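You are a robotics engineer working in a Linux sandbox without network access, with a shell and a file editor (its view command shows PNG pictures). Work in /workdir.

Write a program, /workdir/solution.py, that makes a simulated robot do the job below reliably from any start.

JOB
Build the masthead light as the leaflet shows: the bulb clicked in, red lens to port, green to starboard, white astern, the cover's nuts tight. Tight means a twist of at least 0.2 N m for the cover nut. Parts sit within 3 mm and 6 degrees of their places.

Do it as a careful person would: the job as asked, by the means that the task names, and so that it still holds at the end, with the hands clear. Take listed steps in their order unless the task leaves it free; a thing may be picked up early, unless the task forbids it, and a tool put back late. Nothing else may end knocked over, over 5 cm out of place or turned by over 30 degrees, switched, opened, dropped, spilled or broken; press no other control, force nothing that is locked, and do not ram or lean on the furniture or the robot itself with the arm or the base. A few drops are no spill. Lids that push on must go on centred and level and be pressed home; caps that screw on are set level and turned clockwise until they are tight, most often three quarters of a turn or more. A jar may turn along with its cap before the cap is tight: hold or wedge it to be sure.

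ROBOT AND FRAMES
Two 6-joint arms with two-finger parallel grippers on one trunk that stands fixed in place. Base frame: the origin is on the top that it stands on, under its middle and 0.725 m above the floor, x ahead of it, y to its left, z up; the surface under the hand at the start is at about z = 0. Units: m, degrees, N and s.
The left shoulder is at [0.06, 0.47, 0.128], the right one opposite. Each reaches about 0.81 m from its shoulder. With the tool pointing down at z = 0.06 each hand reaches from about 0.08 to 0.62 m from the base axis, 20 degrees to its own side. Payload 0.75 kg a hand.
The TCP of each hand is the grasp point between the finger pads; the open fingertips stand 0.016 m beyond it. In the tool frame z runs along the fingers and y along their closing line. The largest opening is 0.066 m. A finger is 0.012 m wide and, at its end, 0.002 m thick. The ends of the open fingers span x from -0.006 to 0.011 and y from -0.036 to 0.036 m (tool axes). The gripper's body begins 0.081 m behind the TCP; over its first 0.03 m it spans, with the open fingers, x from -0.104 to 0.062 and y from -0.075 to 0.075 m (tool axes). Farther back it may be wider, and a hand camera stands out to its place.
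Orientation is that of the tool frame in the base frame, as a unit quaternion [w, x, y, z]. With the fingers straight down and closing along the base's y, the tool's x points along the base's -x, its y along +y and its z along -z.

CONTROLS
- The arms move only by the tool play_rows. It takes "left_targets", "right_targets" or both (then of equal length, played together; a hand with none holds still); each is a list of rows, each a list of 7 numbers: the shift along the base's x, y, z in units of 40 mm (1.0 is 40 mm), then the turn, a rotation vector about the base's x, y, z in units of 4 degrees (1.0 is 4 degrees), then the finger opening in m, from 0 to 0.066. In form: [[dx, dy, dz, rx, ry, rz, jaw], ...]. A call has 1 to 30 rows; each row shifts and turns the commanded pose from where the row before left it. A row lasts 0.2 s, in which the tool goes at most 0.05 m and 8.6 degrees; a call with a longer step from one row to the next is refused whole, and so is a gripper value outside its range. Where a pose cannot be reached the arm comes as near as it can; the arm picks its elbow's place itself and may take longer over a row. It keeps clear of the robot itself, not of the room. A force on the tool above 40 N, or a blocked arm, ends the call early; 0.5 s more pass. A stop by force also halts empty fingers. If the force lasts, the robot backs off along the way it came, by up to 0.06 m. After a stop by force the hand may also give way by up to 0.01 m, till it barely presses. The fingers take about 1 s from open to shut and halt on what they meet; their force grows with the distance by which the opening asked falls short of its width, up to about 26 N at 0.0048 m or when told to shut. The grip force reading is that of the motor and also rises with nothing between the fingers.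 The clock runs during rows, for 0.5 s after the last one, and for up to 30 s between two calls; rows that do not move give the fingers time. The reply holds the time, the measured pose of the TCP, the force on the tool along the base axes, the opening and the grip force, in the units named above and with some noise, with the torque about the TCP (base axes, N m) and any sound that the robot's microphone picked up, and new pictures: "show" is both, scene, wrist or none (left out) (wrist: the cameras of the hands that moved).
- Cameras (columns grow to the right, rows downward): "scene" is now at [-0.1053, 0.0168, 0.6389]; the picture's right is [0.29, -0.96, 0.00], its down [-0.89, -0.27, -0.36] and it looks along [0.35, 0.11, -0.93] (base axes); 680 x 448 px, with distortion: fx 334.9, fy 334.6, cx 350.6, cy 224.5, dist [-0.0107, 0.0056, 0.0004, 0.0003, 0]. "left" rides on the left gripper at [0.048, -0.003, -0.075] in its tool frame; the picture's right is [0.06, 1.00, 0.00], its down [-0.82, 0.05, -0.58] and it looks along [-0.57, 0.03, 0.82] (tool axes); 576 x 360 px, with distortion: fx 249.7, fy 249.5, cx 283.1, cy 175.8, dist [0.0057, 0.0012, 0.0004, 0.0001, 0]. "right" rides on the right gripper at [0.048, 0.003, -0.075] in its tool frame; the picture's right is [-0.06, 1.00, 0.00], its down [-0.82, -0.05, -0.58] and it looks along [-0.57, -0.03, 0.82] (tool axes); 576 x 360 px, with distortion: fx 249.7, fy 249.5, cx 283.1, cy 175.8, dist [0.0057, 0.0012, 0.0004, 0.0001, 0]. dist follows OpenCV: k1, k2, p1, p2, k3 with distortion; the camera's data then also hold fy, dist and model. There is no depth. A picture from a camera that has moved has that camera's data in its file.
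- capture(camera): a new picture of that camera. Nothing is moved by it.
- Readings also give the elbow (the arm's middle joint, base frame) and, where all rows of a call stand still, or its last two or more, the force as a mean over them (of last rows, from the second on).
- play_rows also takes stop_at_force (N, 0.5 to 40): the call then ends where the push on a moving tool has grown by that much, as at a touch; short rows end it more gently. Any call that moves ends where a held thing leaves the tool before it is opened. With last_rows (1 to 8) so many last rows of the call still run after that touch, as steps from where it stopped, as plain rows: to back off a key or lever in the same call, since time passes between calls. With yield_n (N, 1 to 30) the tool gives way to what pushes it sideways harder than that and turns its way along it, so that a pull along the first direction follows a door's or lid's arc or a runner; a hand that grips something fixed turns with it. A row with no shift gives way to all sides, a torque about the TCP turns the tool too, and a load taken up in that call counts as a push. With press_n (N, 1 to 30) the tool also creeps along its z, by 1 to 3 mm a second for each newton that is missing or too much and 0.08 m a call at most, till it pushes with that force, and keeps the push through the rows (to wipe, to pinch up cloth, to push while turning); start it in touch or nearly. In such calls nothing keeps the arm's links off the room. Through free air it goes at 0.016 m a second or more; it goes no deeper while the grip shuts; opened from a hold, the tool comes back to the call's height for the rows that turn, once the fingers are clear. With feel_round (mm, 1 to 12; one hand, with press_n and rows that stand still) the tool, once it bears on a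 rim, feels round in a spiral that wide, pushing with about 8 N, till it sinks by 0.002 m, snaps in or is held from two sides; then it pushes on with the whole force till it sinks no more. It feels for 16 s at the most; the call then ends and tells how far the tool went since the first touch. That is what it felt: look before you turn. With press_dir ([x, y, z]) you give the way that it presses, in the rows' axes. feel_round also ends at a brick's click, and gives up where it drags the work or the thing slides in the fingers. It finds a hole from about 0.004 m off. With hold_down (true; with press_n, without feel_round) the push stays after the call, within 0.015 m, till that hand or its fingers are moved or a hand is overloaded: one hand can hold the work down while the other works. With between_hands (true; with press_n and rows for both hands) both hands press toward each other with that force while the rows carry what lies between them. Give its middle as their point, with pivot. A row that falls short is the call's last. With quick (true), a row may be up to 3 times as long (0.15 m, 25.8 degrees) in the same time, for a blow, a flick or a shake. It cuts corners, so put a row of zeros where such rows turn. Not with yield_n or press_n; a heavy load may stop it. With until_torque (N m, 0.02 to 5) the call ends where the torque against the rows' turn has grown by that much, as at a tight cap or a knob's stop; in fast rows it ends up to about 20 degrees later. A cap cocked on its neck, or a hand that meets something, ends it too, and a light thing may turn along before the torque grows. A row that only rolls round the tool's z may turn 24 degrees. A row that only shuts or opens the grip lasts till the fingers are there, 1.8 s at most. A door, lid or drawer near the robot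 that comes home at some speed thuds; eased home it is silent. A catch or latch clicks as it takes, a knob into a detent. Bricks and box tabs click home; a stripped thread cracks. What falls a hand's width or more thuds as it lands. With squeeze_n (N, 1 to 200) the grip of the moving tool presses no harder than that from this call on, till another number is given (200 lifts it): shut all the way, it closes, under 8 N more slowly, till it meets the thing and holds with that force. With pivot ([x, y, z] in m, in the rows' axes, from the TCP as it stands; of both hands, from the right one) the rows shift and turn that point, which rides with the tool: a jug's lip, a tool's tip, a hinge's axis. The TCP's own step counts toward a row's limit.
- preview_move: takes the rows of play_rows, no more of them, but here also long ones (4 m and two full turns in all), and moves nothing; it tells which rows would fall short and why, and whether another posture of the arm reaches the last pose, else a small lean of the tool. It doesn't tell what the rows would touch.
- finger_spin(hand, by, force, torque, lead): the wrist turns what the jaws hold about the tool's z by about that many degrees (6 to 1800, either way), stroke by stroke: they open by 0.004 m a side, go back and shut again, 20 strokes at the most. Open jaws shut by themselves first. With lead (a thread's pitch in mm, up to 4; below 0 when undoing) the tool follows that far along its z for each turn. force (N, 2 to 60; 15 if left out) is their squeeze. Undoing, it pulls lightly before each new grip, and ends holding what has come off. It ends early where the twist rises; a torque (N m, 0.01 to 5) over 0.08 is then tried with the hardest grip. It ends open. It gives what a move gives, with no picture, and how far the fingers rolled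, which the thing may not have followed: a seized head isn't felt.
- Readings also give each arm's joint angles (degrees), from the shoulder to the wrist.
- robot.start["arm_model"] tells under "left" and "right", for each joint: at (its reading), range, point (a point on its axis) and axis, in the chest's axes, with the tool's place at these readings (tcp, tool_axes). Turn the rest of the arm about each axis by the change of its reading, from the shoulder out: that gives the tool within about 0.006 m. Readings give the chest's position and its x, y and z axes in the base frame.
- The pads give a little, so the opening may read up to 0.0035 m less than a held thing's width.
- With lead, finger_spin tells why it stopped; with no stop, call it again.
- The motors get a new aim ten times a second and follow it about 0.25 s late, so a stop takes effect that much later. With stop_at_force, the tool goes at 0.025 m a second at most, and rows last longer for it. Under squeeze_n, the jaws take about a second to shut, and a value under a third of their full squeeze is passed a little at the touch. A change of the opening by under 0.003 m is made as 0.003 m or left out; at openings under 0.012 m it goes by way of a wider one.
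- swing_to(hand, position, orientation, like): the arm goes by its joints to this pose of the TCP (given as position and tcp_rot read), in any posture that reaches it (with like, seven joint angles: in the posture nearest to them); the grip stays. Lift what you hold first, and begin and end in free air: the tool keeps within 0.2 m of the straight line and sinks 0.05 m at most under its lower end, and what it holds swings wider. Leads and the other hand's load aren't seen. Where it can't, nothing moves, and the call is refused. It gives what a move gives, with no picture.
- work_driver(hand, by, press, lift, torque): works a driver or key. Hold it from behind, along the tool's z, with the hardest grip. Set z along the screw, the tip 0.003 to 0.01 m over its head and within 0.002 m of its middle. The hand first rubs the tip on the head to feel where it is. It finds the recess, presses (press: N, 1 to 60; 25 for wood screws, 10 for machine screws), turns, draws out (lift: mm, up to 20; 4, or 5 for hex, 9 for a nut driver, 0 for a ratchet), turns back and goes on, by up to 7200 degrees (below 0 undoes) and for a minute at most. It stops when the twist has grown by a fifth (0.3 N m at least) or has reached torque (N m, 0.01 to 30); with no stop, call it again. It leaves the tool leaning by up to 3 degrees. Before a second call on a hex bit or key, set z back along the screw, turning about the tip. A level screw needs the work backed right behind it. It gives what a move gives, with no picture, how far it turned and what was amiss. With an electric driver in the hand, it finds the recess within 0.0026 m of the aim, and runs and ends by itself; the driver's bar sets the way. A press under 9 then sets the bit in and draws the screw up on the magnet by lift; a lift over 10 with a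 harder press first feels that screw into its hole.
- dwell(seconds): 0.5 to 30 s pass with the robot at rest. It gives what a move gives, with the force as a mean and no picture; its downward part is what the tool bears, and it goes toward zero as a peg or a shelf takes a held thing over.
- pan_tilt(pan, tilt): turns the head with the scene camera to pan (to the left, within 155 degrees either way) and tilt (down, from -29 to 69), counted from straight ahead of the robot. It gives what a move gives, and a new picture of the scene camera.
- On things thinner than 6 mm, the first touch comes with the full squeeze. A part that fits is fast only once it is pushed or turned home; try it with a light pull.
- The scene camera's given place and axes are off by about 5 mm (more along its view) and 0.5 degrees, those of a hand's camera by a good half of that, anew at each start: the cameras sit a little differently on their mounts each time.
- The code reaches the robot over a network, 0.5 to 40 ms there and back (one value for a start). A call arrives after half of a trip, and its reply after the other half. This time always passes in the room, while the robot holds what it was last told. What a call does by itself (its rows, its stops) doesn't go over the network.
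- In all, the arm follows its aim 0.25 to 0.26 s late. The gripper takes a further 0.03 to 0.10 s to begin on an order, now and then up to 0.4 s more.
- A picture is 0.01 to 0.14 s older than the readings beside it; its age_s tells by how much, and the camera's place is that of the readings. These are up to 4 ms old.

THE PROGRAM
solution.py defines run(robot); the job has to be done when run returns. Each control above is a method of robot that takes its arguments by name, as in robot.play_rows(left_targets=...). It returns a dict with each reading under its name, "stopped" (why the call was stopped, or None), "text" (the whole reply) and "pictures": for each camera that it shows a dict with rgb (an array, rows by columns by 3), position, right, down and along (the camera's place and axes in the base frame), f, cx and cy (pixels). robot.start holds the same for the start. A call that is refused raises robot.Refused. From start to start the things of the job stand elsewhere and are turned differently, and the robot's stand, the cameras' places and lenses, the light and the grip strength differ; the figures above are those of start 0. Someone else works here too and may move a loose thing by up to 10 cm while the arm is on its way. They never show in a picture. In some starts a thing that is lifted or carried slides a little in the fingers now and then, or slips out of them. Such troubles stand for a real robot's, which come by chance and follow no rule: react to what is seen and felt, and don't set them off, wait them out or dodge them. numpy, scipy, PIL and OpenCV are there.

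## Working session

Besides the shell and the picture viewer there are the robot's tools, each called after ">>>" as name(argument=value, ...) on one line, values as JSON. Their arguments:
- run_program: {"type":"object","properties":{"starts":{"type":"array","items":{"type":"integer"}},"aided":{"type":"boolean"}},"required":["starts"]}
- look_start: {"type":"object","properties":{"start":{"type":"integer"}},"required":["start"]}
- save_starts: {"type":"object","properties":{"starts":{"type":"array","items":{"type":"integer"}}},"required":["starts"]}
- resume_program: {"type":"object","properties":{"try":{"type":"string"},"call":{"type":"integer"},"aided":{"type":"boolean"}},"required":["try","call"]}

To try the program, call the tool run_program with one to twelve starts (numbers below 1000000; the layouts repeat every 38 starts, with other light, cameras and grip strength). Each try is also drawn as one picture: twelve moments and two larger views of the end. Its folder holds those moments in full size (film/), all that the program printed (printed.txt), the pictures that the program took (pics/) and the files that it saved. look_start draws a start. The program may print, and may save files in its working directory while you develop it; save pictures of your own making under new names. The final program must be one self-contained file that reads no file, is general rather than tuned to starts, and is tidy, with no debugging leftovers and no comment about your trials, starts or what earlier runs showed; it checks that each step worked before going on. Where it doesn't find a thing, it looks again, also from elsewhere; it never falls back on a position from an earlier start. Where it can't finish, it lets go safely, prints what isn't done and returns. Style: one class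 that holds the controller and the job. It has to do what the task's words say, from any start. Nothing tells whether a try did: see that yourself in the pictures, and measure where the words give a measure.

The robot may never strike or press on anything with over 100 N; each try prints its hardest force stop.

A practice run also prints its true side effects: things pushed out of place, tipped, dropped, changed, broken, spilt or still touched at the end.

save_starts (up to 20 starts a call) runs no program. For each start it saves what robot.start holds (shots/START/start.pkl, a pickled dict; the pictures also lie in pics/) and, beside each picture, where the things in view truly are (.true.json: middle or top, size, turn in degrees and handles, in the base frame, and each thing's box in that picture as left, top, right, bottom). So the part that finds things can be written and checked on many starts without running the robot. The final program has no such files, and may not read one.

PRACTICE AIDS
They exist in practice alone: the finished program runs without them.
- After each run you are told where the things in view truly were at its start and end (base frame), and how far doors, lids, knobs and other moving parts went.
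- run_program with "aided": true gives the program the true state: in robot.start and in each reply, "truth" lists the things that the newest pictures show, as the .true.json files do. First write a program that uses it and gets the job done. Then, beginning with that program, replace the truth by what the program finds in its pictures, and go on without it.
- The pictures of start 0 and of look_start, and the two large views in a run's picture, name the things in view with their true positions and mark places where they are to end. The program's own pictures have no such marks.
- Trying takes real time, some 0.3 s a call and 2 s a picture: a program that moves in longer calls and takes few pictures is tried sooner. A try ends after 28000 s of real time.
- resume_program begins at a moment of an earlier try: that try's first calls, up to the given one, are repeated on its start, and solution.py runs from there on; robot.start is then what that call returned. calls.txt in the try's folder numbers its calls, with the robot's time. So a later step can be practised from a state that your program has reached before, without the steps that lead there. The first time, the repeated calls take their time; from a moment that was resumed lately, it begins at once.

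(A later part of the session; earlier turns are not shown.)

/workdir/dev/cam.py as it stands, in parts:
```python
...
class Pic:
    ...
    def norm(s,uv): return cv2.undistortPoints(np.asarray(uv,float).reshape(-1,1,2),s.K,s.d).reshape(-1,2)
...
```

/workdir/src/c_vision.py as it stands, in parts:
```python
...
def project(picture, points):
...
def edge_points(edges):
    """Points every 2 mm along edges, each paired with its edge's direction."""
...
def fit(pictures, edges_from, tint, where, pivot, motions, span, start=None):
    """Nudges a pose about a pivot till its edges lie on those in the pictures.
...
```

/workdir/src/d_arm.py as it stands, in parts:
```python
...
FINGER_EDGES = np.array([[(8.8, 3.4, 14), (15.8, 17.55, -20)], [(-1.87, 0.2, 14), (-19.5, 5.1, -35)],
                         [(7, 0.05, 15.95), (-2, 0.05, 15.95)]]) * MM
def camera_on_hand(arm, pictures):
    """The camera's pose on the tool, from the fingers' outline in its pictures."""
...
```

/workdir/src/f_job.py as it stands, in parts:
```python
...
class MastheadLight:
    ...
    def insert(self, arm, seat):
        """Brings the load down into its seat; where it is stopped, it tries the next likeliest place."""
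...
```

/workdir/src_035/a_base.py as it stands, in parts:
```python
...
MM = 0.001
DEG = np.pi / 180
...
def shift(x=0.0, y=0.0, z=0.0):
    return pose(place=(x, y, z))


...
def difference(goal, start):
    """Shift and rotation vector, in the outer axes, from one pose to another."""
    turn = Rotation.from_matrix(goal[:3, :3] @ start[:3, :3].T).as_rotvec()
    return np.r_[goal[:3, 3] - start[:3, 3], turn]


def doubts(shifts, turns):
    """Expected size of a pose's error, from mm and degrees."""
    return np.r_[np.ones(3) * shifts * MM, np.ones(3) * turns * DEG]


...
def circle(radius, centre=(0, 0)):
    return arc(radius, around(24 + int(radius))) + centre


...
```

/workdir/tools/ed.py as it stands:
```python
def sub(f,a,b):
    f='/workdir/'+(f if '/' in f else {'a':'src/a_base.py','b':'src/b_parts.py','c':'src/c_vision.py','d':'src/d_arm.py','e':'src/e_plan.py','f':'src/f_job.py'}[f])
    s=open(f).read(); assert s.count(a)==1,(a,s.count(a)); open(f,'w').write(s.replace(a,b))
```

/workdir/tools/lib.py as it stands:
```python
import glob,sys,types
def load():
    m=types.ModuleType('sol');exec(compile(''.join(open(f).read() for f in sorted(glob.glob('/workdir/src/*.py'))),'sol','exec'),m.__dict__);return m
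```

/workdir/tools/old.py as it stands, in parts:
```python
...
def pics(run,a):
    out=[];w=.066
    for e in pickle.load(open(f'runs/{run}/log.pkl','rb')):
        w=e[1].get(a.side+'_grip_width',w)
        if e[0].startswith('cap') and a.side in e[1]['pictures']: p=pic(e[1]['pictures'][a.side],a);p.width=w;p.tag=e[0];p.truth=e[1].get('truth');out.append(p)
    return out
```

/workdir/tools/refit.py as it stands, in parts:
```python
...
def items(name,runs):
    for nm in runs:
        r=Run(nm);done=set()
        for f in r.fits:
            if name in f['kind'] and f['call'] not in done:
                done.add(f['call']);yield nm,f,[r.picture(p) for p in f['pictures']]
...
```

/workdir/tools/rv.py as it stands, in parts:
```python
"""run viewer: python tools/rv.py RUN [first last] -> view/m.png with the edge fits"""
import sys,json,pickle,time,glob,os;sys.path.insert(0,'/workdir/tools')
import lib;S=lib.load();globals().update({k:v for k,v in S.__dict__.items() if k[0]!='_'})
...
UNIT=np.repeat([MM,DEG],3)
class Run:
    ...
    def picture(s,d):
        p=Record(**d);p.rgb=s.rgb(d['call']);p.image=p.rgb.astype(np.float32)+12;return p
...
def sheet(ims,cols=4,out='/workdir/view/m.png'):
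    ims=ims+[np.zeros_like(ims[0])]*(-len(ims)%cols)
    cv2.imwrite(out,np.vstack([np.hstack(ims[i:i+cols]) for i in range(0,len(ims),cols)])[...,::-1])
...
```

>>> run_program(starts=[109,150,135,142,148,144,151,133], aided=true)

```text
start 109: the program ran to its end; ended at 1463 s after 1038 calls; force stops 0; side effects: none; picture: runs/041_start109/film.png
truly, at the start (base frame, m): red lens middle [0.208, 0.095, 0.025], turned -84.0 degrees; green lens middle [0.252, 0.431, 0.025], turned 145.0 degrees; white lens middle [0.408, 0.189, 0.025], turned 30.0 degrees; light cover middle [0.39, -0.276, 0.01], turned 141.0 degrees; led bulb middle [0.449, 0.321, 0.022], turned -9.0 degrees; cover nut middle [0.131, 0.03, 0.012], turned 3.0 degrees; cover nut middle [0.269, 0.196, 0.012], turned -142.0 degrees; cover nut middle [0.434, -0.041, 0.012], turned 89.0 degrees; liner cup middle [0.248, -0.47, 0.033], turned -90.0 degrees; catch pot middle [0.328, -0.63, 0.043], turned -90.0 degrees; bulb block middle [0.378, 0.37, 0.007], turned -90.0 degrees; leaflet middle [0.595, -0.67, 0.133], turned -90.0 degrees
truly, at the end (base frame, m): red lens middle [0.349, 0.08, 0.075], turned 55.0 degrees; white lens middle [0.296, 0.049, 0.075], turned 180.0 degrees; light cover middle [0.329, 0.049, 0.11], turned -90.0 degrees; cover nut middle [0.37, 0.05, 0.118], turned -78.0 degrees; cover nut middle [0.312, 0.011, 0.118], turned 62.0 degrees; cover nut middle [0.312, 0.089, 0.118], turned 126.0 degrees; liner cup middle [0.248, -0.47, 0.033], turned -90.0 degrees; bulb block middle [0.378, 0.37, 0.007], turned -90.0 degrees; catch pot middle [0.328, -0.63, 0.043], turned -90.0 degrees; leaflet middle [0.595, -0.67, 0.133], turned -90.0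 degrees
The masthead light is built.

start 150: the program ran to its end; ended at 1622 s after 1116 calls; force stops 0; side effects: none; picture: runs/041_start150/film.png
truly, at the start (base frame, m): red lens middle [0.21, 0.027, 0.025], turned -104.0 degrees; green lens middle [0.219, 0.096, 0.025], turned 129.0 degrees; white lens middle [0.362, 0.262, 0.025], turned -48.0 degrees; light cover middle [0.425, -0.191, 0.01], turned 38.0 degrees; led bulb middle [0.396, 0.176, 0.01], turned 0.0 degrees; cover nut middle [0.447, -0.053, 0.012], turned 114.0 degrees; cover nut middle [0.505, 0.006, 0.012], turned 37.0 degrees; cover nut middle [0.141, -0.131, 0.012], turned -102.0 degrees; bulb block middle [0.428, 0.37, 0.007], turned -90.0 degrees; leaflet middle [0.64, 0.123, 0.133], turned -92.0 degrees
truly, at the end (base frame, m): white lens middle [0.347, 0.05, 0.075], turned -180.0 degrees; light cover middle [0.379, 0.05, 0.11], turned -90.0 degrees; cover nut middle [0.362, 0.011, 0.118], turned 3.0 degrees; cover nut middle [0.362, 0.089, 0.118], turned -40.0 degrees; cover nut middle [0.42, 0.05, 0.118], turned -172.0 degrees; liner cup middle [0.298, -0.47, 0.033], turned -90.0 degrees; catch pot middle [0.378, -0.63, 0.043], turned -90.0 degrees; bulb block middle [0.428, 0.37, 0.007], turned -90.0 degrees; leaflet middle [0.645, -0.67, 0.133], turned -90.0 degrees; rim seal middle [0.298, -0.83, 0.007], turned -90.0 degrees
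The masthead light is built.

start 135: the program ran to its end; ended at 1363 s after 979 calls; force stops 0; side effects: none; picture: runs/041_start135/film.png
truly, at the start (base frame, m): red lens middle [0.314, 0.211, 0.025], turned -141.0 degrees; green lens middle [0.271, 0.507, 0.025], turned -175.0 degrees; white lens middle [0.18, 0.258, 0.025], turned 174.0 degrees; light cover middle [0.295, -0.1, 0.01], turned 5.0 degrees; led bulb middle [0.248, 0.239, 0.022], turned -154.0 degrees; cover nut middle [0.128, 0.169, 0.012], turned 139.0 degrees; cover nut middle [0.131, 0.263, 0.012], turned 30.0 degrees; cover nut middle [0.121, 0.068, 0.012], turned -140.0 degrees; liner cup middle [0.198, -0.42, 0.033], turned -90.0 degrees; catch pot middle [0.278, -0.58, 0.043], turned -90.0 degrees; bulb block middle [0.328, 0.42, 0.007], turned -90.0 degrees; leaflet middle [0.545, -0.62, 0.133], turned -90.0 degrees; pot lid middle [0.363, -0.78, 0.017], turned -90.0 degrees
truly, at the end (base frame, m): white lens middle [0.247, 0.1, 0.075], turned -180.0 degrees; light cover middle [0.278, 0.101, 0.11], turned -90.0 degrees; cover nut middle [0.32, 0.1, 0.118], turned 64.0 degrees; cover nut middle [0.262, 0.061, 0.118], turned -62.0 degrees; cover nut middle [0.262, 0.139, 0.118], turned 139.0 degrees; liner cup middle [0.198, -0.42, 0.033], turned -90.0 degrees; bulb block middle [0.328, 0.42, 0.007], turned -90.0 degrees; catch pot middle [0.278, -0.58, 0.043], turned -90.0 degrees; leaflet middle [0.545, -0.62, 0.133], turned -90.0 degrees; pot lid middle [0.363, -0.78, 0.017], turned -90.0 degrees; rim seal middle [0.198, -0.78, 0.007], turned -90.0 degrees; leaflet middle [0.505, 0.122, 0.133], turned -85.0 degrees
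The masthead light is built.

start 142: the program ran to its end; ended at 1515 s after 1126 calls; force stops 0; side effects: none; picture: runs/041_start142/film.png
truly, at the start (base frame, m): red lens middle [0.233, 0.345, 0.025], turned 49.0 degrees; green lens middle [0.435, 0.251, 0.025], turned 0.0 degrees; white lens middle [0.235, 0.243, 0.025], turned -152.0 degrees; light cover middle [0.288, -0.131, 0.01], turned 170.0 degrees; led bulb middle [0.439, 0.081, 0.022], turned -137.0 degrees; cover nut middle [0.389, -0.119, 0.012], turned -68.0 degrees; cover nut middle [0.196, 0.083, 0.012], turned -102.0 degrees; cover nut middle [0.236, -0.028, 0.012], turned -160.0 degrees; liner cup middle [0.248, -0.47, 0.033], turned -90.0 degrees; bulb block middle [0.378, 0.37, 0.007], turned -90.0 degrees; catch pot middle [0.328, -0.63, 0.043], turned -90.0 degrees; leaflet middle [0.595, -0.67, 0.133], turned -90.0 degrees
truly, at the end (base frame, m): white lens middle [0.296, 0.049, 0.075], turned -180.0 degrees; light cover middle [0.328, 0.05, 0.11], turned -90.0 degrees; cover nut middle [0.312, 0.011, 0.118], turned -124.0 degrees; cover nut middle [0.371, 0.05, 0.118], turned 157.0 degrees; cover nut middle [0.312, 0.089, 0.118], turned -160.0 degrees; liner cup middle [0.248, -0.47, 0.033], turned -90.0 degrees; bulb block middle [0.378, 0.37, 0.007], turned -90.0 degrees; catch pot middle [0.328, -0.63, 0.043], turned -90.0 degrees; leaflet middle [0.595, -0.67, 0.133], turned -90.0 degrees
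Trying to fit the white lens: the white lens has slid in the fingers.
Trying to fit the nut: the nut is not where it was seen.
The masthead light is built.

start 148: the program ran to its end; ended at 1313 s after 944 calls; force stops 0; side effects: none; picture: runs/041_start148/film.png
truly, at the start (base frame, m): red lens middle [0.228, 0.258, 0.025], turned -153.0 degrees; green lens middle [0.416, 0.276, 0.025], turned 85.0 degrees; white lens middle [0.182, -0.013, 0.025], turned -110.0 degrees; light cover middle [0.135, 0.118, 0.01], turned 6.0 degrees; led bulb middle [0.452, 0.075, 0.022], turned -35.0 degrees; cover nut middle [0.324, -0.173, 0.012], turned 125.0 degrees; cover nut middle [0.432, -0.033, 0.012], turned 115.0 degrees; cover nut middle [0.414, -0.137, 0.012], turned 151.0 degrees; bulb block middle [0.378, 0.37, 0.007], turned -90.0 degrees; leaflet middle [0.593, 0.102, 0.133], turned -90.0 degrees
truly, at the end (base frame, m): red lens middle [0.228, 0.258, 0.025], turned -153.0 degrees; green lens middle [0.416, 0.276, 0.025], turned 85.0 degrees; white lens middle [0.182, -0.013, 0.025], turned -110.0 degrees; light cover middle [0.135, 0.118, 0.01], turned 6.0 degrees; led bulb middle [0.353, -0.002, 0.068], turned 51.0 degrees; cover nut middle [0.324, -0.173, 0.012], turned 125.0 degrees; cover nut middle [0.432, -0.033, 0.012], turned 115.0 degrees; cover nut middle [0.414, -0.137, 0.012], turned 151.0 degrees; bulb block middle [0.379, 0.37, 0.007], turned -90.0 degrees; liner cup middle [0.248, -0.47, 0.033], turned -90.0 degrees
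Trying to fit the bulb: the bulb does not go in.
Trying to fit the bulb: the bulb has slid in the fingers.
Trying to fit the bulb: the bulb has slid in the fingers.
Trying to fit the bulb: the bulb has slid in the fingers.
Trying to fit the bulb: the bulb has slid in the fingers.
Trying to fit the bulb: stopped in row 2 (left hand): the held thing left the tool; the commanded pose is now the measured one.
Trying to fit the bulb: no bulb is in sight.
KeyError('enough')

start 144: the program ran to its end; ended at 1420 s after 1009 calls; force stops 0; side effects: none; picture: runs/041_start144/film.png
truly, at the start (base frame, m): red lens middle [0.238, 0.258, 0.025], turned -75.0 degrees; green lens middle [0.401, 0.203, 0.025], turned 32.0 degrees; white lens middle [0.438, -0.094, 0.025], turned -14.0 degrees; light cover middle [0.376, -0.244, 0.01], turned 83.0 degrees; led bulb middle [0.328, 0.166, 0.022], turned 36.0 degrees; cover nut middle [0.236, -0.105, 0.012], turned -44.0 degrees; cover nut middle [0.172, 0.121, 0.012], turned -171.0 degrees; cover nut middle [0.18, -0.031, 0.012], turned 166.0 degrees; liner cup middle [0.248, -0.47, 0.033], turned -90.0 degrees; bulb block middle [0.378, 0.37, 0.007], turned -90.0 degrees; catch pot middle [0.328, -0.63, 0.043], turned -90.0 degrees; leaflet middle [0.589, 0.131, 0.133], turned -91.0 degrees; leaflet middle [0.595, -0.67, 0.133], turned -90.0 degrees
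truly, at the end (base frame, m): white lens middle [0.296, 0.05, 0.075], turned -179.0 degrees; light cover middle [0.328, 0.05, 0.11], turned -90.0 degrees; cover nut middle [0.312, 0.089, 0.118], turned 64.0 degrees; cover nut middle [0.312, 0.011, 0.118], turned -63.0 degrees; cover nut middle [0.371, 0.05, 0.118], turned -82.0 degrees; liner cup middle [0.248, -0.47, 0.033], turned -90.0 degrees; bulb block middle [0.378, 0.37, 0.007], turned -90.0 degrees; catch pot middle [0.328, -0.63, 0.043], turned -90.0 degrees; leaflet middle [0.595, -0.67, 0.133], turned -90.0 degrees
Trying to fit the cover: the cover is not where it was seen.
The masthead light is built.

start 151: the program ran to its end; ended at 1367 s after 970 calls; force stops 0; side effects: none; picture: runs/041_start151/film.png
truly, at the start (base frame, m): red lens middle [0.189, 0.399, 0.025], turned 96.0 degrees; green lens middle [0.362, 0.293, 0.025], turned 158.0 degrees; white lens middle [0.497, 0.085, 0.025], turned 31.0 degrees; light cover middle [0.152, 0.077, 0.01], turned 34.0 degrees; led bulb middle [0.334, 0.196, 0.022], turned 38.0 degrees; cover nut middle [0.417, 0.268, 0.012], turned -20.0 degrees; cover nut middle [0.429, 0.005, 0.012], turned -165.0 degrees; cover nut middle [0.319, -0.091, 0.012], turned -10.0 degrees; liner cup middle [0.298, -0.42, 0.033], turned -90.0 degrees; bulb block middle [0.428, 0.42, 0.007], turned -90.0 degrees; catch pot middle [0.378, -0.58, 0.043], turned -90.0 degrees; leaflet middle [0.651, 0.159, 0.133], turned -91.0 degrees; leaflet middle [0.645, -0.62, 0.133], turned -90.0 degrees; rim seal middle [0.298, -0.78, 0.007], turned -90.0 degrees
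truly, at the end (base frame, m): white lens middle [0.346, 0.099, 0.075], turned 179.0 degrees; light cover middle [0.379, 0.099, 0.11], turned -90.0 degrees; cover nut middle [0.421, 0.1, 0.118], turned -134.0 degrees; cover nut middle [0.362, 0.139, 0.118], turned 125.0 degrees; cover nut middle [0.362, 0.061, 0.118], turned -86.0 degrees; liner cup middle [0.298, -0.42, 0.033], turned -90.0 degrees; catch pot middle [0.378, -0.58, 0.043], turned -90.0 degrees; bulb block middle [0.428, 0.42, 0.007], turned -90.0 degrees; rim seal middle [0.298, -0.78, 0.007], turned -90.0 degrees; leaflet middle [0.645, -0.62, 0.133], turned -90.0 degrees; pot lid middle [0.463, -0.78, 0.017], turned -90.0 degrees
The masthead light is built.

start 133: the program ran to its end; ended at 1565 s after 1134 calls; force stops 0; side effects: none; picture: runs/041_start133/film.png
truly, at the start (base frame, m): red lens middle [0.179, 0.392, 0.025], turned -177.0 degrees; green lens middle [0.335, 0.246, 0.025], turned 39.0 degrees; white lens middle [0.203, 0.207, 0.025], turned 77.0 degrees; light cover middle [0.129, 0.101, 0.01], turned 104.0 degrees; led bulb middle [0.293, 0.323, 0.022], turned 6.0 degrees; cover nut middle [0.382, 0.134, 0.012], turned -35.0 degrees; cover nut middle [0.164, -0.068, 0.012], turned -143.0 degrees; cover nut middle [0.084, -0.089, 0.012], turned -20.0 degrees; bulb block middle [0.328, 0.42, 0.007], turned -90.0 degrees; leaflet middle [0.545, -0.62, 0.133], turned -90.0 degrees; catch pot middle [0.278, -0.58, 0.043], turned -90.0 degrees; liner cup middle [0.198, -0.42, 0.033], turned -90.0 degrees; leaflet middle [0.542, 0.154, 0.133], turned -90.0 degrees; pot lid middle [0.363, -0.78, 0.017], turned -90.0 degrees
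truly, at the end (base frame, m): white lens middle [0.246, 0.099, 0.075], turned -180.0 degrees; light cover middle [0.278, 0.1, 0.11], turned -91.0 degrees; cover nut middle [0.262, 0.139, 0.118], turned -30.0 degrees; cover nut middle [0.262, 0.061, 0.118], turned 143.0 degrees; cover nut middle [0.321, 0.1, 0.118], turned 88.0 degrees; liner cup middle [0.198, -0.42, 0.033], turned -90.0 degrees; bulb block middle [0.328, 0.42, 0.007], turned -90.0 degrees; catch pot middle [0.278, -0.58, 0.043], turned -90.0 degrees; leaflet middle [0.545, -0.62, 0.133], turned -90.0 degrees; pot lid middle [0.363, -0.78, 0.017], turned -90.0 degrees; rim seal middle [0.198, -0.78, 0.007], turned -90.0 degrees; leaflet middle [0.542, 0.154, 0.133], turned -90.0 degrees
Trying to fit the white lens: the white lens has slid in the fingers.
The masthead light is built.
```

```bash
cd /workdir; grep -v "fall short" runs/041_start148/trace.txt | grep -v -E " stock (cover|red|green|white|nut)" | cut -c1-200 | head -62; grep -E "bears|MISHAP" runs/041_start148/trace.txt | cut -c1-150 | head -24
```

```text
  48    61 cal left [111 111  82  55 190 162 142  80  85 148 112 151 565] median 0.83 
    [ -0.08   0.07  -3.22   1.94   2.29   2.22   0.54  -2.28  -3.09   0.07  -0.08  -0.01 -12.61  -4.41 -19.53   0.08  -0.07   0.  ] 
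    [0.53 0.37 0.32 0.07 0.3  0.3  0.16 0.09 0.22 0.02 0.02 0.3  7.31 6.45 2.07 0.32 0.2  0.  ]
  48    61 cal left [ 407  568  412  298  553  535  483  337  299  566  489  573 1960] median 0.62 
    [ -0.1    0.06  -3.09   1.9    2.15   2.2    0.66  -2.4   -3.58   0.06  -0.08  -0.01 -12.14  -4.88 -18.91   0.03  -0.02   0.  ] 
    [0.5  0.37 0.3  0.05 0.28 0.3  0.15 0.06 0.2  0.01 0.01 0.3  7.19 6.43 1.95 0.32 0.2  0.  ]
  48    61 light 0.6917025880919402 (314.8 41.7 -5.3 y-0.7 t0.0)
  52    83 stock bulb [(0.59, 0, [430.0, 64.0])]
  53    83 leg bulb left cost 0.08 grasp (430.0 64.0 40.0 y40.0 t180.0) stop None
  57   101 inspect bulb score 0.60 support 0.55 (438.9 64.9 0.0 y0.0 t0.0) T [452, 75, 22] y-35.0 t0 foot 0.0
  58   101 leg bulb left cost 0.13 grasp (438.9 64.9 40.0 y20.0 t180.0) stop None
  64   112 inspect bulb score 0.62 support 0.47 (440.8 66.0 0.0 y0.0 t0.0) T [452, 75, 22] y-35.0 t0 foot 0.0
  67   118 settle [2.6, 4.0, 3.0] [ 0.53 -0.38  2.88 -0.51 -0.07 -0.14] sag [ 0.07 -0.03  0.55]
  68   118 inspect bulb score 0.61 support 0.58 (442.0 66.0 0.0 y0.0 t0.0) T [452, 75, 22] y-35.0 t0 foot 0.0
  69   124 settle [1.4] [-0.63  1.06 -0.65  0.04  0.15  0.27] sag [0.11 0.13 0.16]
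  72   127 settle [3.2, 2.5, 1.3] [ 0.21 -0.33  1.22  0.05  0.04 -0.06] sag [0.11 0.19 0.73]
  74   129 grip 0.0196 [-0.84  0.57 -0.41  0.07 -0.02 -0.06]
  75   129 load support 0.52 0.80 [-4.19 -0.73  5.63  0.06 -0.59  0.09] (439.1 65.2 -5.2 y-0.1 t0.6) T [451, 77, 22] y-35.0 t0 foot 0.0
  80   138 load support 0.64 0.78 [ 0.   -0.   -0.04 -0.    0.    0.  ] (315.3 41.5 141.7 y100.7 t0.3) T [329, 50, 169] y66.0 t1 foot 0.147
  82   140 settle [1.9, 1.1] [ 0.34 -0.24  0.98 -0.05 -0.19 -0.02] sag [-0.02  0.24  0.32]
  83   140 load support 0.71 0.82 [ 0.   -0.    0.13 -0.    0.   -0.  ] (314.4 42.8 122.2 y100.8 t0.1) T [328, 52, 150] y66.0 t1 foot 0.128
  85   144 settle [1.6, 0.4] [ 0.15  0.13  0.33  0.05  0.02 -0.01] sag [-0.01  0.11  0.4 ]
  85   144   entry [0. 0.] T [326, 54, 87] y66.0 t1 foot 0.065
  86   145   lower [ 0.39 -0.18 13.05 -0.01 -0.18  0.03] want 12.0 [-1.7, 3.6, 0.2] 
  87   146   lower [ 0.12 -0.23 11.34  0.11  0.01  0.03] want 9.0 [-2.4, 3.6, 5.0] 
  88   147   lower [ 0.22 -0.23 11.34  0.11  0.01  0.03] want 6.0 [-1.6, 1.3, 9.5] 
  88   147   bears [ 0.22 -0.23 11.34] want 6.0 [-1.6, 1.3, 9.5] T [326, 54, 84] y66.0 t1 foot 0.062
  90   148 load support 0.76 0.85 [-0.    0.    0.06 -0.    0.    0.  ] (314.5 43.5 56.9 y100.7 t0.4) T [326, 55, 85] y66.0 t1 foot 0.062
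  91   149 settle [1.3] [-0.37  0.06  1.29 -0.07 -0.17 -0.01] sag [-0.06  0.25  0.34]
  91   149   entry [-0.6  0.3] T [326, 54, 86] y66.0 t1 foot 0.064
  92   150   lower [ 0.42 -0.22 11.79  0.07  0.17  0.02] want 12.0 [2.6, -3.5, 3.2] 
  93   151   lower [ 0.73 -0.44 11.49 -0.05 -0.03  0.03] want 9.0 [-1.9, 4.7, 2.3] 
  94   152   lower [ 0.73 -0.44 11.49 -0.05 -0.03  0.03] want 6.0 [-1.7, 4.0, 7.0] 
  95   153   lower [ 0.83 -0.63 11.49 -0.05 -0.03  0.03] want 3.0 [-0.3, 0.8, 11.7] 
  95   153   bears [ 0.83 -0.63 11.49] want 3.0 [-0.3, 0.8, 11.7] T [326, 54, 84] y66.0 t1 foot 0.062
  97   154 load support 0.76 0.86 [-0.    0.    0.02 -0.   -0.   -0.  ] (314.6 43.4 58.2 y100.7 t0.3) T [326, 55, 86] y66.0 t1 foot 0.064
 103   160 settle [0.9, 0.8, 1.1, 0.7, 1.6, 0.4] [ 0.21 -0.01  0.39  0.31  0.01  0.3 ] sag [-0.08  0.11  0.62]
 103   160   entry [-0.9  0.6] T [325, 55, 87] y66.0 t0 foot 0.065
 104   161   lower [-0.07  0.45 12.37  0.01  0.07  0.28] want 12.0 [-5.9, 9.5, -2.1] 
 105   162   lower [-0.27  0.14 11.35  0.17  0.11 -0.03] want 9.0 [-4.8, 7.5, 1.7] 
 106   163   lower [ 1.01 -1.52 11.37 -0.05 -0.03 -0.03] want 6.0 [-7.0, 10.0, 4.0] 
 107   164   lower [ 1.74 -2.93 11.19 -0.53 -0.4   0.04] want 3.0 [0.8, -2.3, 12.3] 
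 107   164   bears [ 1.74 -2.93 11.19] want 3.0 [0.8, -2.3, 12.3] T [327, 52, 84] y66.0 t3 foot 0.061
 109   165 load support 0.45 0.81 [ 2.01  0.62  0.69 -0.6   4.24  0.04] (315.5 42.0 57.8 y100.7 t3.8) T [327, 53, 87] y66.0 t3 foot 0.064
 115   171 settle [1.4, 0.7, 1.6, 0.8, 0.7, 0.4] [-0.17  0.14 -0.28  0.15 -0.14  0.09] sag [-0.15  0.15  0.52]
 115   171   entry [-0.9  0.6] T [325, 55, 89] y66.0 t1 foot 0.066
 116   172   lower [-0.3  -0.19 13.15  0.12  0.38 -0.1 ] want 12.0 [-2.3, 3.1, 1.2] 
 117   172   lower [-0.16  0.24 10.6   0.44  0.46  0.07] want 9.0 [-2.2, 3.7, 4.0] 
 118   173   lower [ 0.76 -1.16 10.53  0.06  0.29  0.18] want 6.0 [1.3, -1.0, 7.9] 
 119   174   lower [ 0.7  -1.49 10.43 -0.27 -0.05  0.3 ] want 3.0 [2.7, -4.1, 13.5] 
 119   174   bears [ 0.7  -1.49 10.43] want 3.0 [2.7, -4.1, 13.5] T [325, 54, 84] y66.0 t1 foot 0.062
 121   175 load support 0.66 0.77 [-0.    0.    0.04 -0.   -0.    0.  ] (313.7 42.4 57.0 y101.0 t0.0) T [324, 56, 86] y66.0 t1 foot 0.063
 128   182 settle [1.9, 1.2, 0.7, 0.6, 0.4, 1.4, 0.4] [ 0.23 -0.26 -0.07 -0.13  0.29 -0.05] sag [-0.06  0.18  0.63]
 128   182   entry [-0.6  0.9] T [324, 56, 89] y66.0 t1 foot 0.066
 129   183   lower [ 0.19 -0.66 14.18 -0.03 -0.33  0.05] want 12.0 [-1.3, 1.3, 2.3] 
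 130   184   lower [ 0.35 -1.34 11.06  0.09 -0.13  0.11] want 9.0 [-1.4, 2.6, 1.3] 
 131   185   lower [ 0.35 -1.24 10.54  0.25 -0.09 -0.05] want 6.0 [-5.1, 6.0, 3.4] 
 132   186   lower [ 0.57 -2.06 10.47 -0.06 -0.18 -0.05] want 3.0 [-0.2, -0.1, 10.5] 
 132   186   bears [ 0.57 -2.06 10.47] want 3.0 [-0.2, -0.1, 10.5] T [325, 54, 84] y66.0 t1 foot 0.062
 134   187 load support 0.69 0.79 [ 0.   -0.    0.01  0.   -0.   -0.  ] (314.5 42.1 58.7 y100.7 t0.4) T [325, 55, 88] y66.0 t1 foot 0.065
 140   193 settle [2.1, 1.0, 1.1, 1.2, 1.3, 0.5] [ 0.16  0.31 -0.37 -0.19  0.19  0.06] sag [0.07 0.11 0.48]
 140   193   entry [-0.6  0.9] T [324, 56, 89] y66.0 t1 foot 0.067
  88   147   bears [ 0.22 -0.23 11.34] want 6.0 [-1.6, 1.3, 9.5] T [326, 54, 84] y66.0 t1 foot 0.062
  95   153   bears [ 0.83 -0.63 11.49] want 3.0 [-0.3, 0.8, 11.7] T [326, 54, 84] y66.0 t1 foot 0.062
 107   164   bears [ 1.74 -2.93 11.19] want 3.0 [0.8, -2.3, 12.3] T [327, 52, 84] y66.0 t3 foot 0.061
 119   174   bears [ 0.7  -1.49 10.43] want 3.0 [2.7, -4.1, 13.5] T [325, 54, 84] y66.0 t1 foot 0.062
 132   186   bears [ 0.57 -2.06 10.47] want 3.0 [-0.2, -0.1, 10.5] T [325, 54, 84] y66.0 t1 foot 0.062
 144   197   bears [ 0.76 -1.54 10.53] want 3.0 [2.3, -4.8, 14.3] T [325, 55, 84] y66.0 t1 foot 0.062
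 152   204   bears [ 1.42 -1.49 10.37] want 3.0 [-0.6, 0.2, 12.0] T [326, 55, 84] y66.0 t1 foot 0.062
 161   211   bears [ 1.12 -1.1  10.46] want 3.0 [2.9, -4.9, 12.1] T [326, 55, 84] y66.0 t1 foot 0.062
 172   221   bears [ 1.2  -1.78 10.39] want 3.0 [-1.6, 2.3, 10.7] T [326, 54, 84] y66.0 t1 foot 0.062
 183   231   bears [ 0.57 -1.08 10.33] want 6.0 [1.9, -2.9, 9.9] T [325, 55, 84] y66.0 t2 foot 0.062
 191   238   bears [ 0.81 -0.2  10.51] want 3.0 [-3.2, 5.1, 8.6] T [325, 56, 84] y66.0 t2 foot 0.062
 202   247   bears [ 0.85 -0.95 10.46] want 3.0 [-2.4, 5.3, 7.6] T [325, 55, 84] y66.0 t2 foot 0.062
 218   262   bears [ 1.26 -0.56 10.62] want 3.0 [-2.5, 3.6, 8.3] T [325, 56, 84] y66.0 t2 foot 0.062
 228   270   bears [ 1.28 -2.16 10.85] want 3.0 [2.7, -4.5, 12.6] T [324, 54, 84] y66.0 t2 foot 0.062
 240   281   bears [ 0.8  -1.78 10.26] want 3.0 [1.2, -3.4, 12.4] T [324, 55, 84] y66.0 t1 foot 0.062
 249   289   bears [ 1.5  -1.26 10.41] want 3.0 [0.3, -0.3, 10.5] T [324, 55, 84] y66.0 t1 foot 0.062
 257   296   bears [ 1.43 -2.09 10.34] want 3.0 [2.0, -4.6, 12.0] T [325, 55, 84] y66.0 t1 foot 0.062
 273   310   bears [ 0.73 -1.39 10.17] want 3.0 [-0.3, -0.5, 11.2] T [324, 56, 84] y66.0 t1 foot 0.062
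 284   320   bears [ 2.2  -2.87 10.42] want 3.0 [1.1, -2.8, 12.6] T [329, 54, 84] y66.0 t1 foot 0.062
 295   330   bears [ 0.49 -0.93 10.49] want 3.0 [1.5, -4.4, 11.9] T [327, 56, 84] y66.0 t2 foot 0.062
 296   330 MISHAP the bulb does not go in []
 308   344   bears [ 0.59 -0.8  -5.59] want -7.0 [2.8, -2.4, 2.8] T [321, 297, 26] y85.0 t2 foot 0.003
 336   389 MISHAP the bulb has slid in the fingers []
 346   400   bears [ 0.54 -0.8   0.63] want -4.0 [-2.7, 2.1, 13.3] T [318, 298, 23] y85.0 t12 foot -0.002
```

```bash
cd /workdir && cat > tools/t_cam.py <<'E'
"""collects the averaged calibration pictures of all runs"""
import sys;sys.path.insert(0,'/workdir/tools')
from rv import *
out=[]
for f in sorted(glob.glob('/workdir/runs/0*/dbg.pkl')):
    nm=os.path.basename(os.path.dirname(f))
    if nm<'020': continue
    r=Run(nm)
    for a in r.arms:
        ps=[p for k,p in sorted(r.pics.items()) if p.get('arm') and p['arm'].side==a['side']][:12]
        if len(ps)<12 or 'dbg' not in a: continue
        try: ps=[r.picture(p) for p in ps]
        except KeyError: continue
        p=ps[0];p.image=np.mean([q.image for q in ps],0).astype(np.float16);del p.rgb
        out.append(dict(name=nm,side=a['side'],picture=p,told=a['told_camera'],camera=a['camera'],err=a['dbg'][0][:18]/np.r_[[DEG]*6,UNIT,UNIT]))
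pickle.dump(out,open('/workdir/view/cams.pkl','wb'))
print(len(out))
for o in sorted(out,key=lambda o:-norm(o['err'][6:9]))[:8]: print(o['name'],o['side'],o['err'][6:9],o['err'][12:15],difference(inv(o['told'])@o['camera'],np.eye(4))/UNIT)
v=np.array([difference(inv(o['told'])@o['camera'],np.eye(4))/UNIT for o in out]);print(v.mean(0),v.std(0),abs(v).max(0))
v=np.array([o['err'][6:9] for o in out]);print(np.median(v,0),v.std(0))
E
python tools/t_cam.py; cat > tools/t_cam2.py <<'E'
import sys;sys.path.insert(0,'/workdir/tools')
from rv import *
O=pickle.load(open('/workdir/view/cams.pkl','rb'));ims=[]
for o in sorted(O,key=lambda o:-norm(o['err'][6:9]))[:2]:
    p=o['picture'];p.image=p.image.astype(np.float32)
    cam=camera_on_hand(Record(told_camera=o['told']),[p]);print(difference(inv(o['told'])@cam,np.eye(4))/UNIT)
    im=cv2.resize((255*np.clip((p.image-12)/255,0,1)**.6).astype(np.uint8),None,fx=1.5,fy=1.5)
    f=FINGER_EDGES+(0,p.width/2,0);e=edge_points(np.r_[f,f*(1,-1,1)])[:,0]
    for c,col in ((o['told'],(0,255,255)),(cam,(255,0,255))):
        p.pose=c
        for u in project(p,e): cv2.circle(im,tuple(int(v) for v in (u+.5)*1.5-.5),2,col,-1)
    ims.append(im)
sheet(ims,2)
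E
python tools/t_cam2.py
```

```text
187
041_start148 left [ 0.66 -2.4  -3.58] [-12.14  -4.88 -18.91] [-5.15 -2.16 -2.52 -0.03  0.13  0.28]
041_start151 right [-0.55 -0.03 -3.16] [-6.86  1.02  2.56] [-0.84  3.09  2.06 -0.26 -0.05 -0.14]
041_start148 right [-1.38 -0.31  1.29] [ -8.36  -8.25 -20.43] [1.32 0.11 1.29 0.2  0.04 0.37]
025_start6 left [-0.47 -1.23  0.23] [-0.37 -0.93  1.84] [-5.33  2.1   0.93 -0.16  0.08 -0.14]
032_start6 left [-0.51 -1.19  0.26] [-0.35 -1.17  2.74] [-5.29  2.13  0.98 -0.15  0.08 -0.14]
033_start69 left [-1.06 -0.59 -0.2 ] [-8.   -4.16 -0.39] [ 0.23  3.69  6.28 -0.2  -0.01 -0.28]
041_start142 left [-0.24 -1.07  0.38] [-3.26 -0.18  0.9 ] [-1.36 -0.03  4.01 -0.07 -0.06  0.04]
039_start102 left [ 0.28 -0.61  0.95] [ 8.64  3.15 -3.44] [ 0.7  -0.43  2.78  0.02  0.14 -0.03]
[-0.32  0.21 -0.44  0.02 -0.01  0.02] [1.92 1.66 3.36 0.17 0.16 0.2 ] [6.27 4.51 9.18 0.45 0.46 0.49]
[-0.22 -0.09  0.23] [0.4  0.44 0.44]
[-2.87 -3.45  0.88  0.04  0.18  0.33]
[-0.74  0.82  4.33 -0.27 -0.12 -0.18]
```

View /workdir/view/m.png

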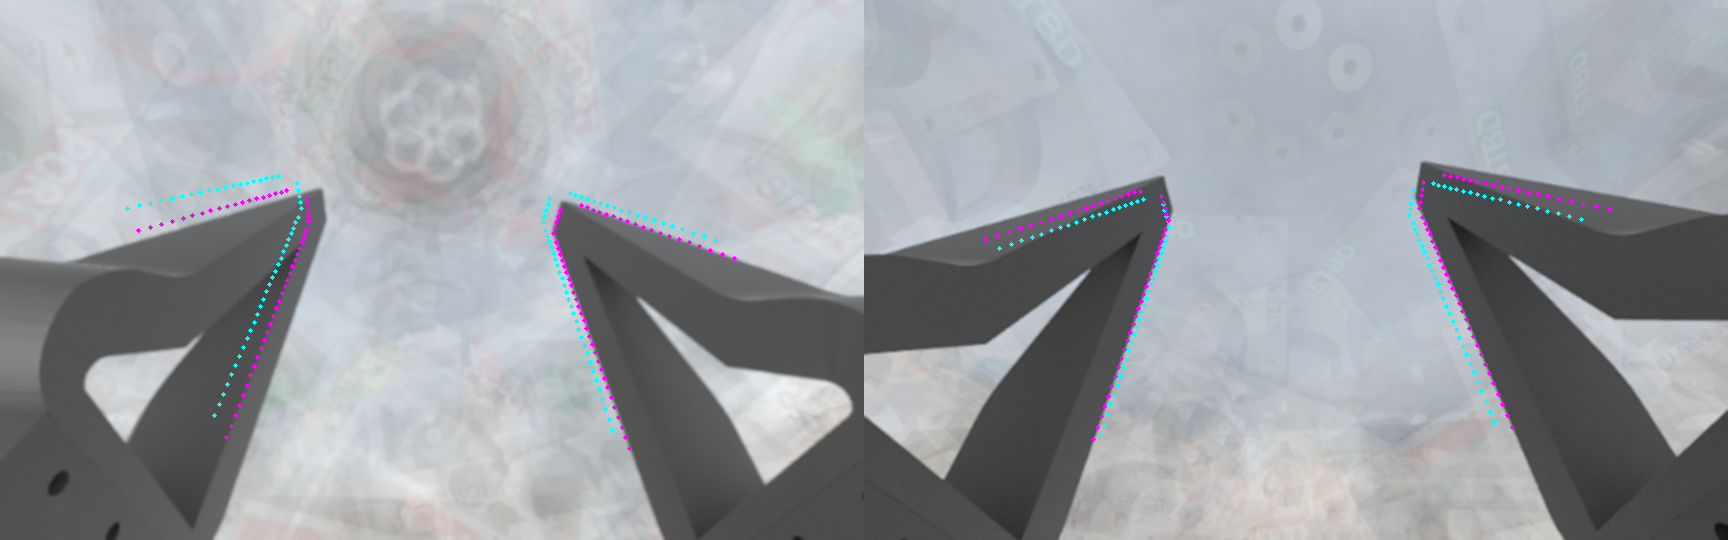

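```bash
cd /workdir && python - <<'E'
import sys; sys.path.insert(0,'tools')
from ed import sub
sub('d','''    return inv(fit([average], lambda eye: edge_points(np.r_[finger, finger * (1, -1, 1)]), np.eye(3),
                   inv(arm.told_camera), np.eye(4), np.diag(doubts(3, 0.3)), 16)[0])
''','''    edges = edge_points(np.r_[finger, finger * (1, -1, 1)])
    fits = [fit([average], lambda eye: edges, np.eye(3), inv(arm.told_camera), np.eye(4), np.diag(doubts(3, 0.3)), 10,
                np.r_[start, 0, 0, 0]) for start in product((-1.7, 0, 1.7), (-1.7, 0, 1.7), (-3, 0, 3))]
    return inv(max(fits, key=lambda result: result[1])[0])
''')
E
cat > tools/t_cam3.py <<'E'
import sys;sys.path.insert(0,'/workdir/tools')
from rv import *
from multiprocessing import Pool
cv2.setNumThreads(1)
O=pickle.load(open('/workdir/view/cams.pkl','rb'))
def go(i):
    o=O[i];p=Record(**vars(o['picture']));p.image=p.image.astype(np.float32);rng=np.random.default_rng(i)
    res=[];of=S.fit
    def spy(*a):
        r=of(*a);res.append(r);return r
    S.fit=spy;cam=camera_on_hand(Record(told_camera=o['told']),[p]);S.fit=of
    best=max(r[1] for r in res);wrong=max([r[1] for r in res if norm(inv(r[0])[:3,3]-cam[:3,3])>1.2*MM]+[0])
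    worst=max(norm(camera_on_hand(Record(told_camera=cam@shift(*rng.uniform(-1,1,3)*(8,8,14)*MM)),[p])[:3,3]-cam[:3,3])/MM for _ in range(4))
    return o['name'],o['side'],round(best,2),round(wrong,2),round(worst,1),round(norm(cam[:3,3]-o['camera'][:3,3])/MM,1)
R=Pool(2).map(go,range(len(O)))
for t,k in (('least support',lambda r:r[2]),('least margin',lambda r:r[2]-r[3]),('stress',lambda r:-r[4]),('against calibrated',lambda r:-r[5])):
    print(t);[print('  ',*r) for r in sorted(R,key=k)[:5]]
E
time python tools/t_cam3.py
```

```text
least support
   025_start17 left 1.0 0.69 0.1 0.4
   025_start17 right 1.0 0.73 0.1 0.7
   025_start28 left 1.0 0.73 0.1 0.8
   025_start28 right 1.0 0.9 0.2 0.7
   025_start34 left 1.0 0.72 12.5 0.6
least margin
   025_start6 right 1.0 0.92 10.7 0.4
   029_start26 right 1.0 0.92 0.2 0.4
   030_start30 right 1.0 0.92 6.1 0.6
   031_start30 left 1.0 0.92 0.2 0.8
   031_start30 right 1.0 0.92 0.3 1.1
stress
   028_start14 left 1.0 0.9 20.9 0.9
   032_start6 left 1.0 0.9 14.3 1.2
   028_start19 left 1.0 0.9 12.8 0.9
   041_start144 left 1.0 0.9 12.7 0.8
   025_start34 left 1.0 0.72 12.5 0.6
against calibrated
   041_start148 left 1.0 0.72 0.2 4.4
   041_start148 right 1.0 0.91 0.1 2.0
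   041_start151 right 1.0 0.89 0.1 1.9
   025_start6 left 1.0 0.9 0.1 1.2
   032_start6 left 1.0 0.9 14.3 1.2
real	2m4.228s
user	3m59.447s
sys	0m1.592s
```

```bash
cd /workdir && python - <<'E'
import sys; sys.path.insert(0,'tools')
from ed import sub
sub('d','''np.diag(doubts(3, 0.3)), 10,
                np.r_[start, 0, 0, 0]) for start in product((-1.7, 0, 1.7), (-1.7, 0, 1.7), (-3, 0, 3))]''','''np.diag(doubts(3, 0.3)), 10,
                np.r_[start, 0, 0, 0]) for start in product(range(-2, 3), range(-2, 3), (-3, 0, 3))]''')
E
echo "print('stress failures',sum(r[4]>1 for r in R),'of',4*len(R))" >> tools/t_cam3.py; time python tools/t_cam3.py | grep -A5 -E "stress|least support"; for s in 142 133; do grep -v "fall short" runs/041_start$s/trace.txt | grep -v -E " stock | settle | lower " | grep -B9 -A8 "has slid" | cut -c1-200; echo; done
```

```text
least support
   025_start17 left 1.0 0.69 0.1 0.4
   025_start17 right 1.0 0.73 0.1 0.7
   025_start28 left 1.0 0.73 0.1 0.8
   025_start28 right 1.0 0.9 0.2 0.7
   025_start34 left 1.0 0.9 0.2 0.6
--
stress
   033_start71 right 1.0 0.9 9.8 0.8
   030_start30 right 1.0 0.92 6.1 0.6
   027_start28 right 1.0 0.9 0.3 0.8
   028_start14 left 1.0 0.9 0.3 0.9
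   031_start30 right 1.0 0.92 0.3 1.1
--
stress failures 2 of 748
 244   343 inspect white lens score 0.78 support 0.67 (220.3 237.6 0.0 y-151.4 t0.0) T [235, 243, 25] y-152.0 t0 foot 0.0
 246   345 inspect white lens score 0.72 support 0.66 (220.3 237.2 0.0 y-151.1 t0.0) T [235, 243, 25] y-152.0 t0 foot 0.0
 251   353 grip 0.0035 [ 0.63 -0.25 -0.88 -0.1   0.22 -0.15]
 252   353 load support 0.83 0.83 [ 1.64 -1.42 -0.07  0.74  0.28  1.72] (219.5 237.6 0.4 y-152.7 t0.7) T [234, 242, 25] y-152.0 t0 foot 0.0
 257   359 load support 0.93 0.93 [ 0.06 -0.19 -0.11  0.32  0.04 -0.11] (276.5 47.7 146.2 y179.9 t0.2) T [292, 48, 171] y-179.0 t1 foot 0.146
 259   361 load support 0.93 0.93 [-0.07 -0.02 -0.09  0.01  0.02 -0.13] (276.4 49.3 121.2 y-180.0 t0.2) T [292, 49, 146] y-179.0 t1 foot 0.12
 269   373   entry [0. 0.] T [297, 47, 89] y178.0 t13 foot 0.056
 271   375   bears [-0.57 -3.33 11.56] want 6.0 [3.8, -7.9, 10.7] T [297, 45, 88] y178.0 t10 foot 0.056
 273   376 load support 0.66 0.66 [-1.51  1.03  0.13 -1.63 -8.68  5.47] (282.8 45.0 65.2 y174.2 t8.5) T [297, 46, 91] y178.0 t10 foot 0.06
 273   376 MISHAP the white lens has slid in the fingers [('white lens', [0.297, 0.046, 0.091], 178.0, 10)]
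 280   384 load support 0.73 0.73 [ 0.92 -0.   -0.05 -0.05 -0.03  1.42] (136.7 15.4 49.3 y178.5 t0.1) T [152, 13, 75] y-177.0 t1 foot 0.049
 285   390   bears [-0.25 -0.49 -0.36] want -4.0 [0.4, -4.1, 12.9] T [153, 10, 25] y-175.0 t1 foot 0.0
 296   402 leg white lens left cost 0.04 grasp (138.2 5.8 44.0 y96.0 t180.0) stop None
 301   417 inspect white lens score 0.76 support 0.63 (136.8 8.9 0.0 y-174.2 t0.0) T [153, 10, 25] y-175.0 t0 foot 0.0
 303   420 inspect white lens score 0.73 support 0.65 (137.0 9.0 0.0 y-174.2 t0.0) T [153, 10, 25] y-175.0 t0 foot 0.0
 307   427 grip 0.0035 [ 0.17 -0.21  1.59  0.05  0.02 -0.18]
 308   427 load support 0.94 0.94 [ 1.25 -1.61 -0.12  0.85  0.12  0.85] (136.3 9.6 0.0 y-175.0 t0.8) T [152, 10, 25] y-174.0 t0 foot 0.0
 314   434 load support 0.94 0.94 [ 0.04 -0.11 -0.12  0.13  0.01  0.03] (280.4 50.8 143.2 y-179.9 t0.1) T [296, 51, 169] y-179.0 t1 foot 0.143

 241   339 inspect white lens score 0.74 support 0.58 (201.9 221.7 0.0 y91.0 t0.0) T [203, 207, 25] y77.0 t0 foot 0.0
 242   339 leg white lens left cost 0.13 grasp (199.7 221.7 44.0 y1.0 t180.0) stop None
 248   346 inspect white lens score 0.73 support 0.48 (211.2 221.1 0.0 y77.8 t0.0) T [203, 207, 25] y77.0 t0 foot 0.0
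 249   346 leg white lens left cost 0.14 grasp (209.0 221.6 44.0 y-12.2 t180.0) stop None
 255   354 inspect white lens score 0.74 support 0.57 (197.5 221.6 0.0 y97.2 t0.0) T [203, 207, 25] y77.0 t0 foot 0.0
 256   354 leg white lens left cost 0.13 grasp (195.3 221.4 44.0 y7.2 t180.0) stop None
 268   370 grip 0.0034 [ 0.16 -0.41  0.05  0.1   0.18 -0.16]
 269   370 load support 0.65 0.65 [ 2.61 -0.05  0.02  0.82 -0.15  2.28] (199.0 222.4 0.2 y94.9 t0.7) T [204, 208, 25] y79.0 t0 foot 0.0
 274   378 load support 0.85 0.85 [12.71  2.43 -0.01 -0.07  0.21 16.87] (238.2 116.2 144.9 y163.1 t0.4) T [242, 109, 170] y164.0 t1 foot 0.144
 274   378 MISHAP the white lens has slid in the fingers []
 278   383 load support 0.81 0.81 [ 0.32  0.18  0.06  0.05 -0.22  0.93] (142.5 237.4 47.0 y178.9 t0.7) T [147, 234, 72] y-180.0 t1 foot 0.046
 284   390   bears [ 0.64 -2.52 -0.39] want -4.0 [0.8, -1.9, 11.0] T [147, 232, 25] y-179.0 t1 foot 0.0
 294   401 leg white lens left cost 0.06 grasp (142.0 233.8 44.0 y90.0 t180.0) stop None
 298   414 inspect white lens score 0.76 support 0.67 (142.1 234.3 0.0 y-178.1 t0.0) T [147, 232, 25] y-179.0 t0 foot 0.0
 303   419 inspect white lens score 0.72 support 0.68 (142.2 234.1 0.0 y-178.0 t0.0) T [147, 232, 25] y-179.0 t0 foot 0.0
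 307   427 grip 0.0034 [ 0.35  0.89 -0.63 -0.1   0.09 -0.15]
 308   427 load support 0.89 0.89 [ 0.37 -1.3   0.05  0.96  0.35 -1.32] (140.0 234.3 0.3 y-176.6 t1.0) T [145, 232, 25] y-177.0 t0 foot 0.0
 313   433 load support 0.82 0.82 [ 0.05  0.04  0.04 -0.05  0.07 -0.08] (235.6 103.8 145.8 y-179.7 t0.1) T [240, 100, 170] y-180.0 t1 foot 0.145

real	6m6.806s
user	11m55.828s
sys	0m1.881s
```

```bash
cd /workdir; cat tools/build.sh; tools/build.sh; wc -l solution.py; ls runs | tail -20
```

```text
#!/bin/bash
cd /workdir
if [ "$1" = final ]; then cat src/*.py | grep -v '#DBG' > solution.py; else cat src/*.py dev/dbg.py > solution.py; fi
python -m py_compile solution.py && wc -l solution.py
1508 solution.py
1508 solution.py
039_start96
039_start97
039_start98
039_start99
040_start104
040_start105
040_start106
040_start107
040_start108
040_start109
040_start110
040_start111
041_start109
041_start133
041_start135
041_start142
041_start144
041_start148
041_start150
041_start151
```

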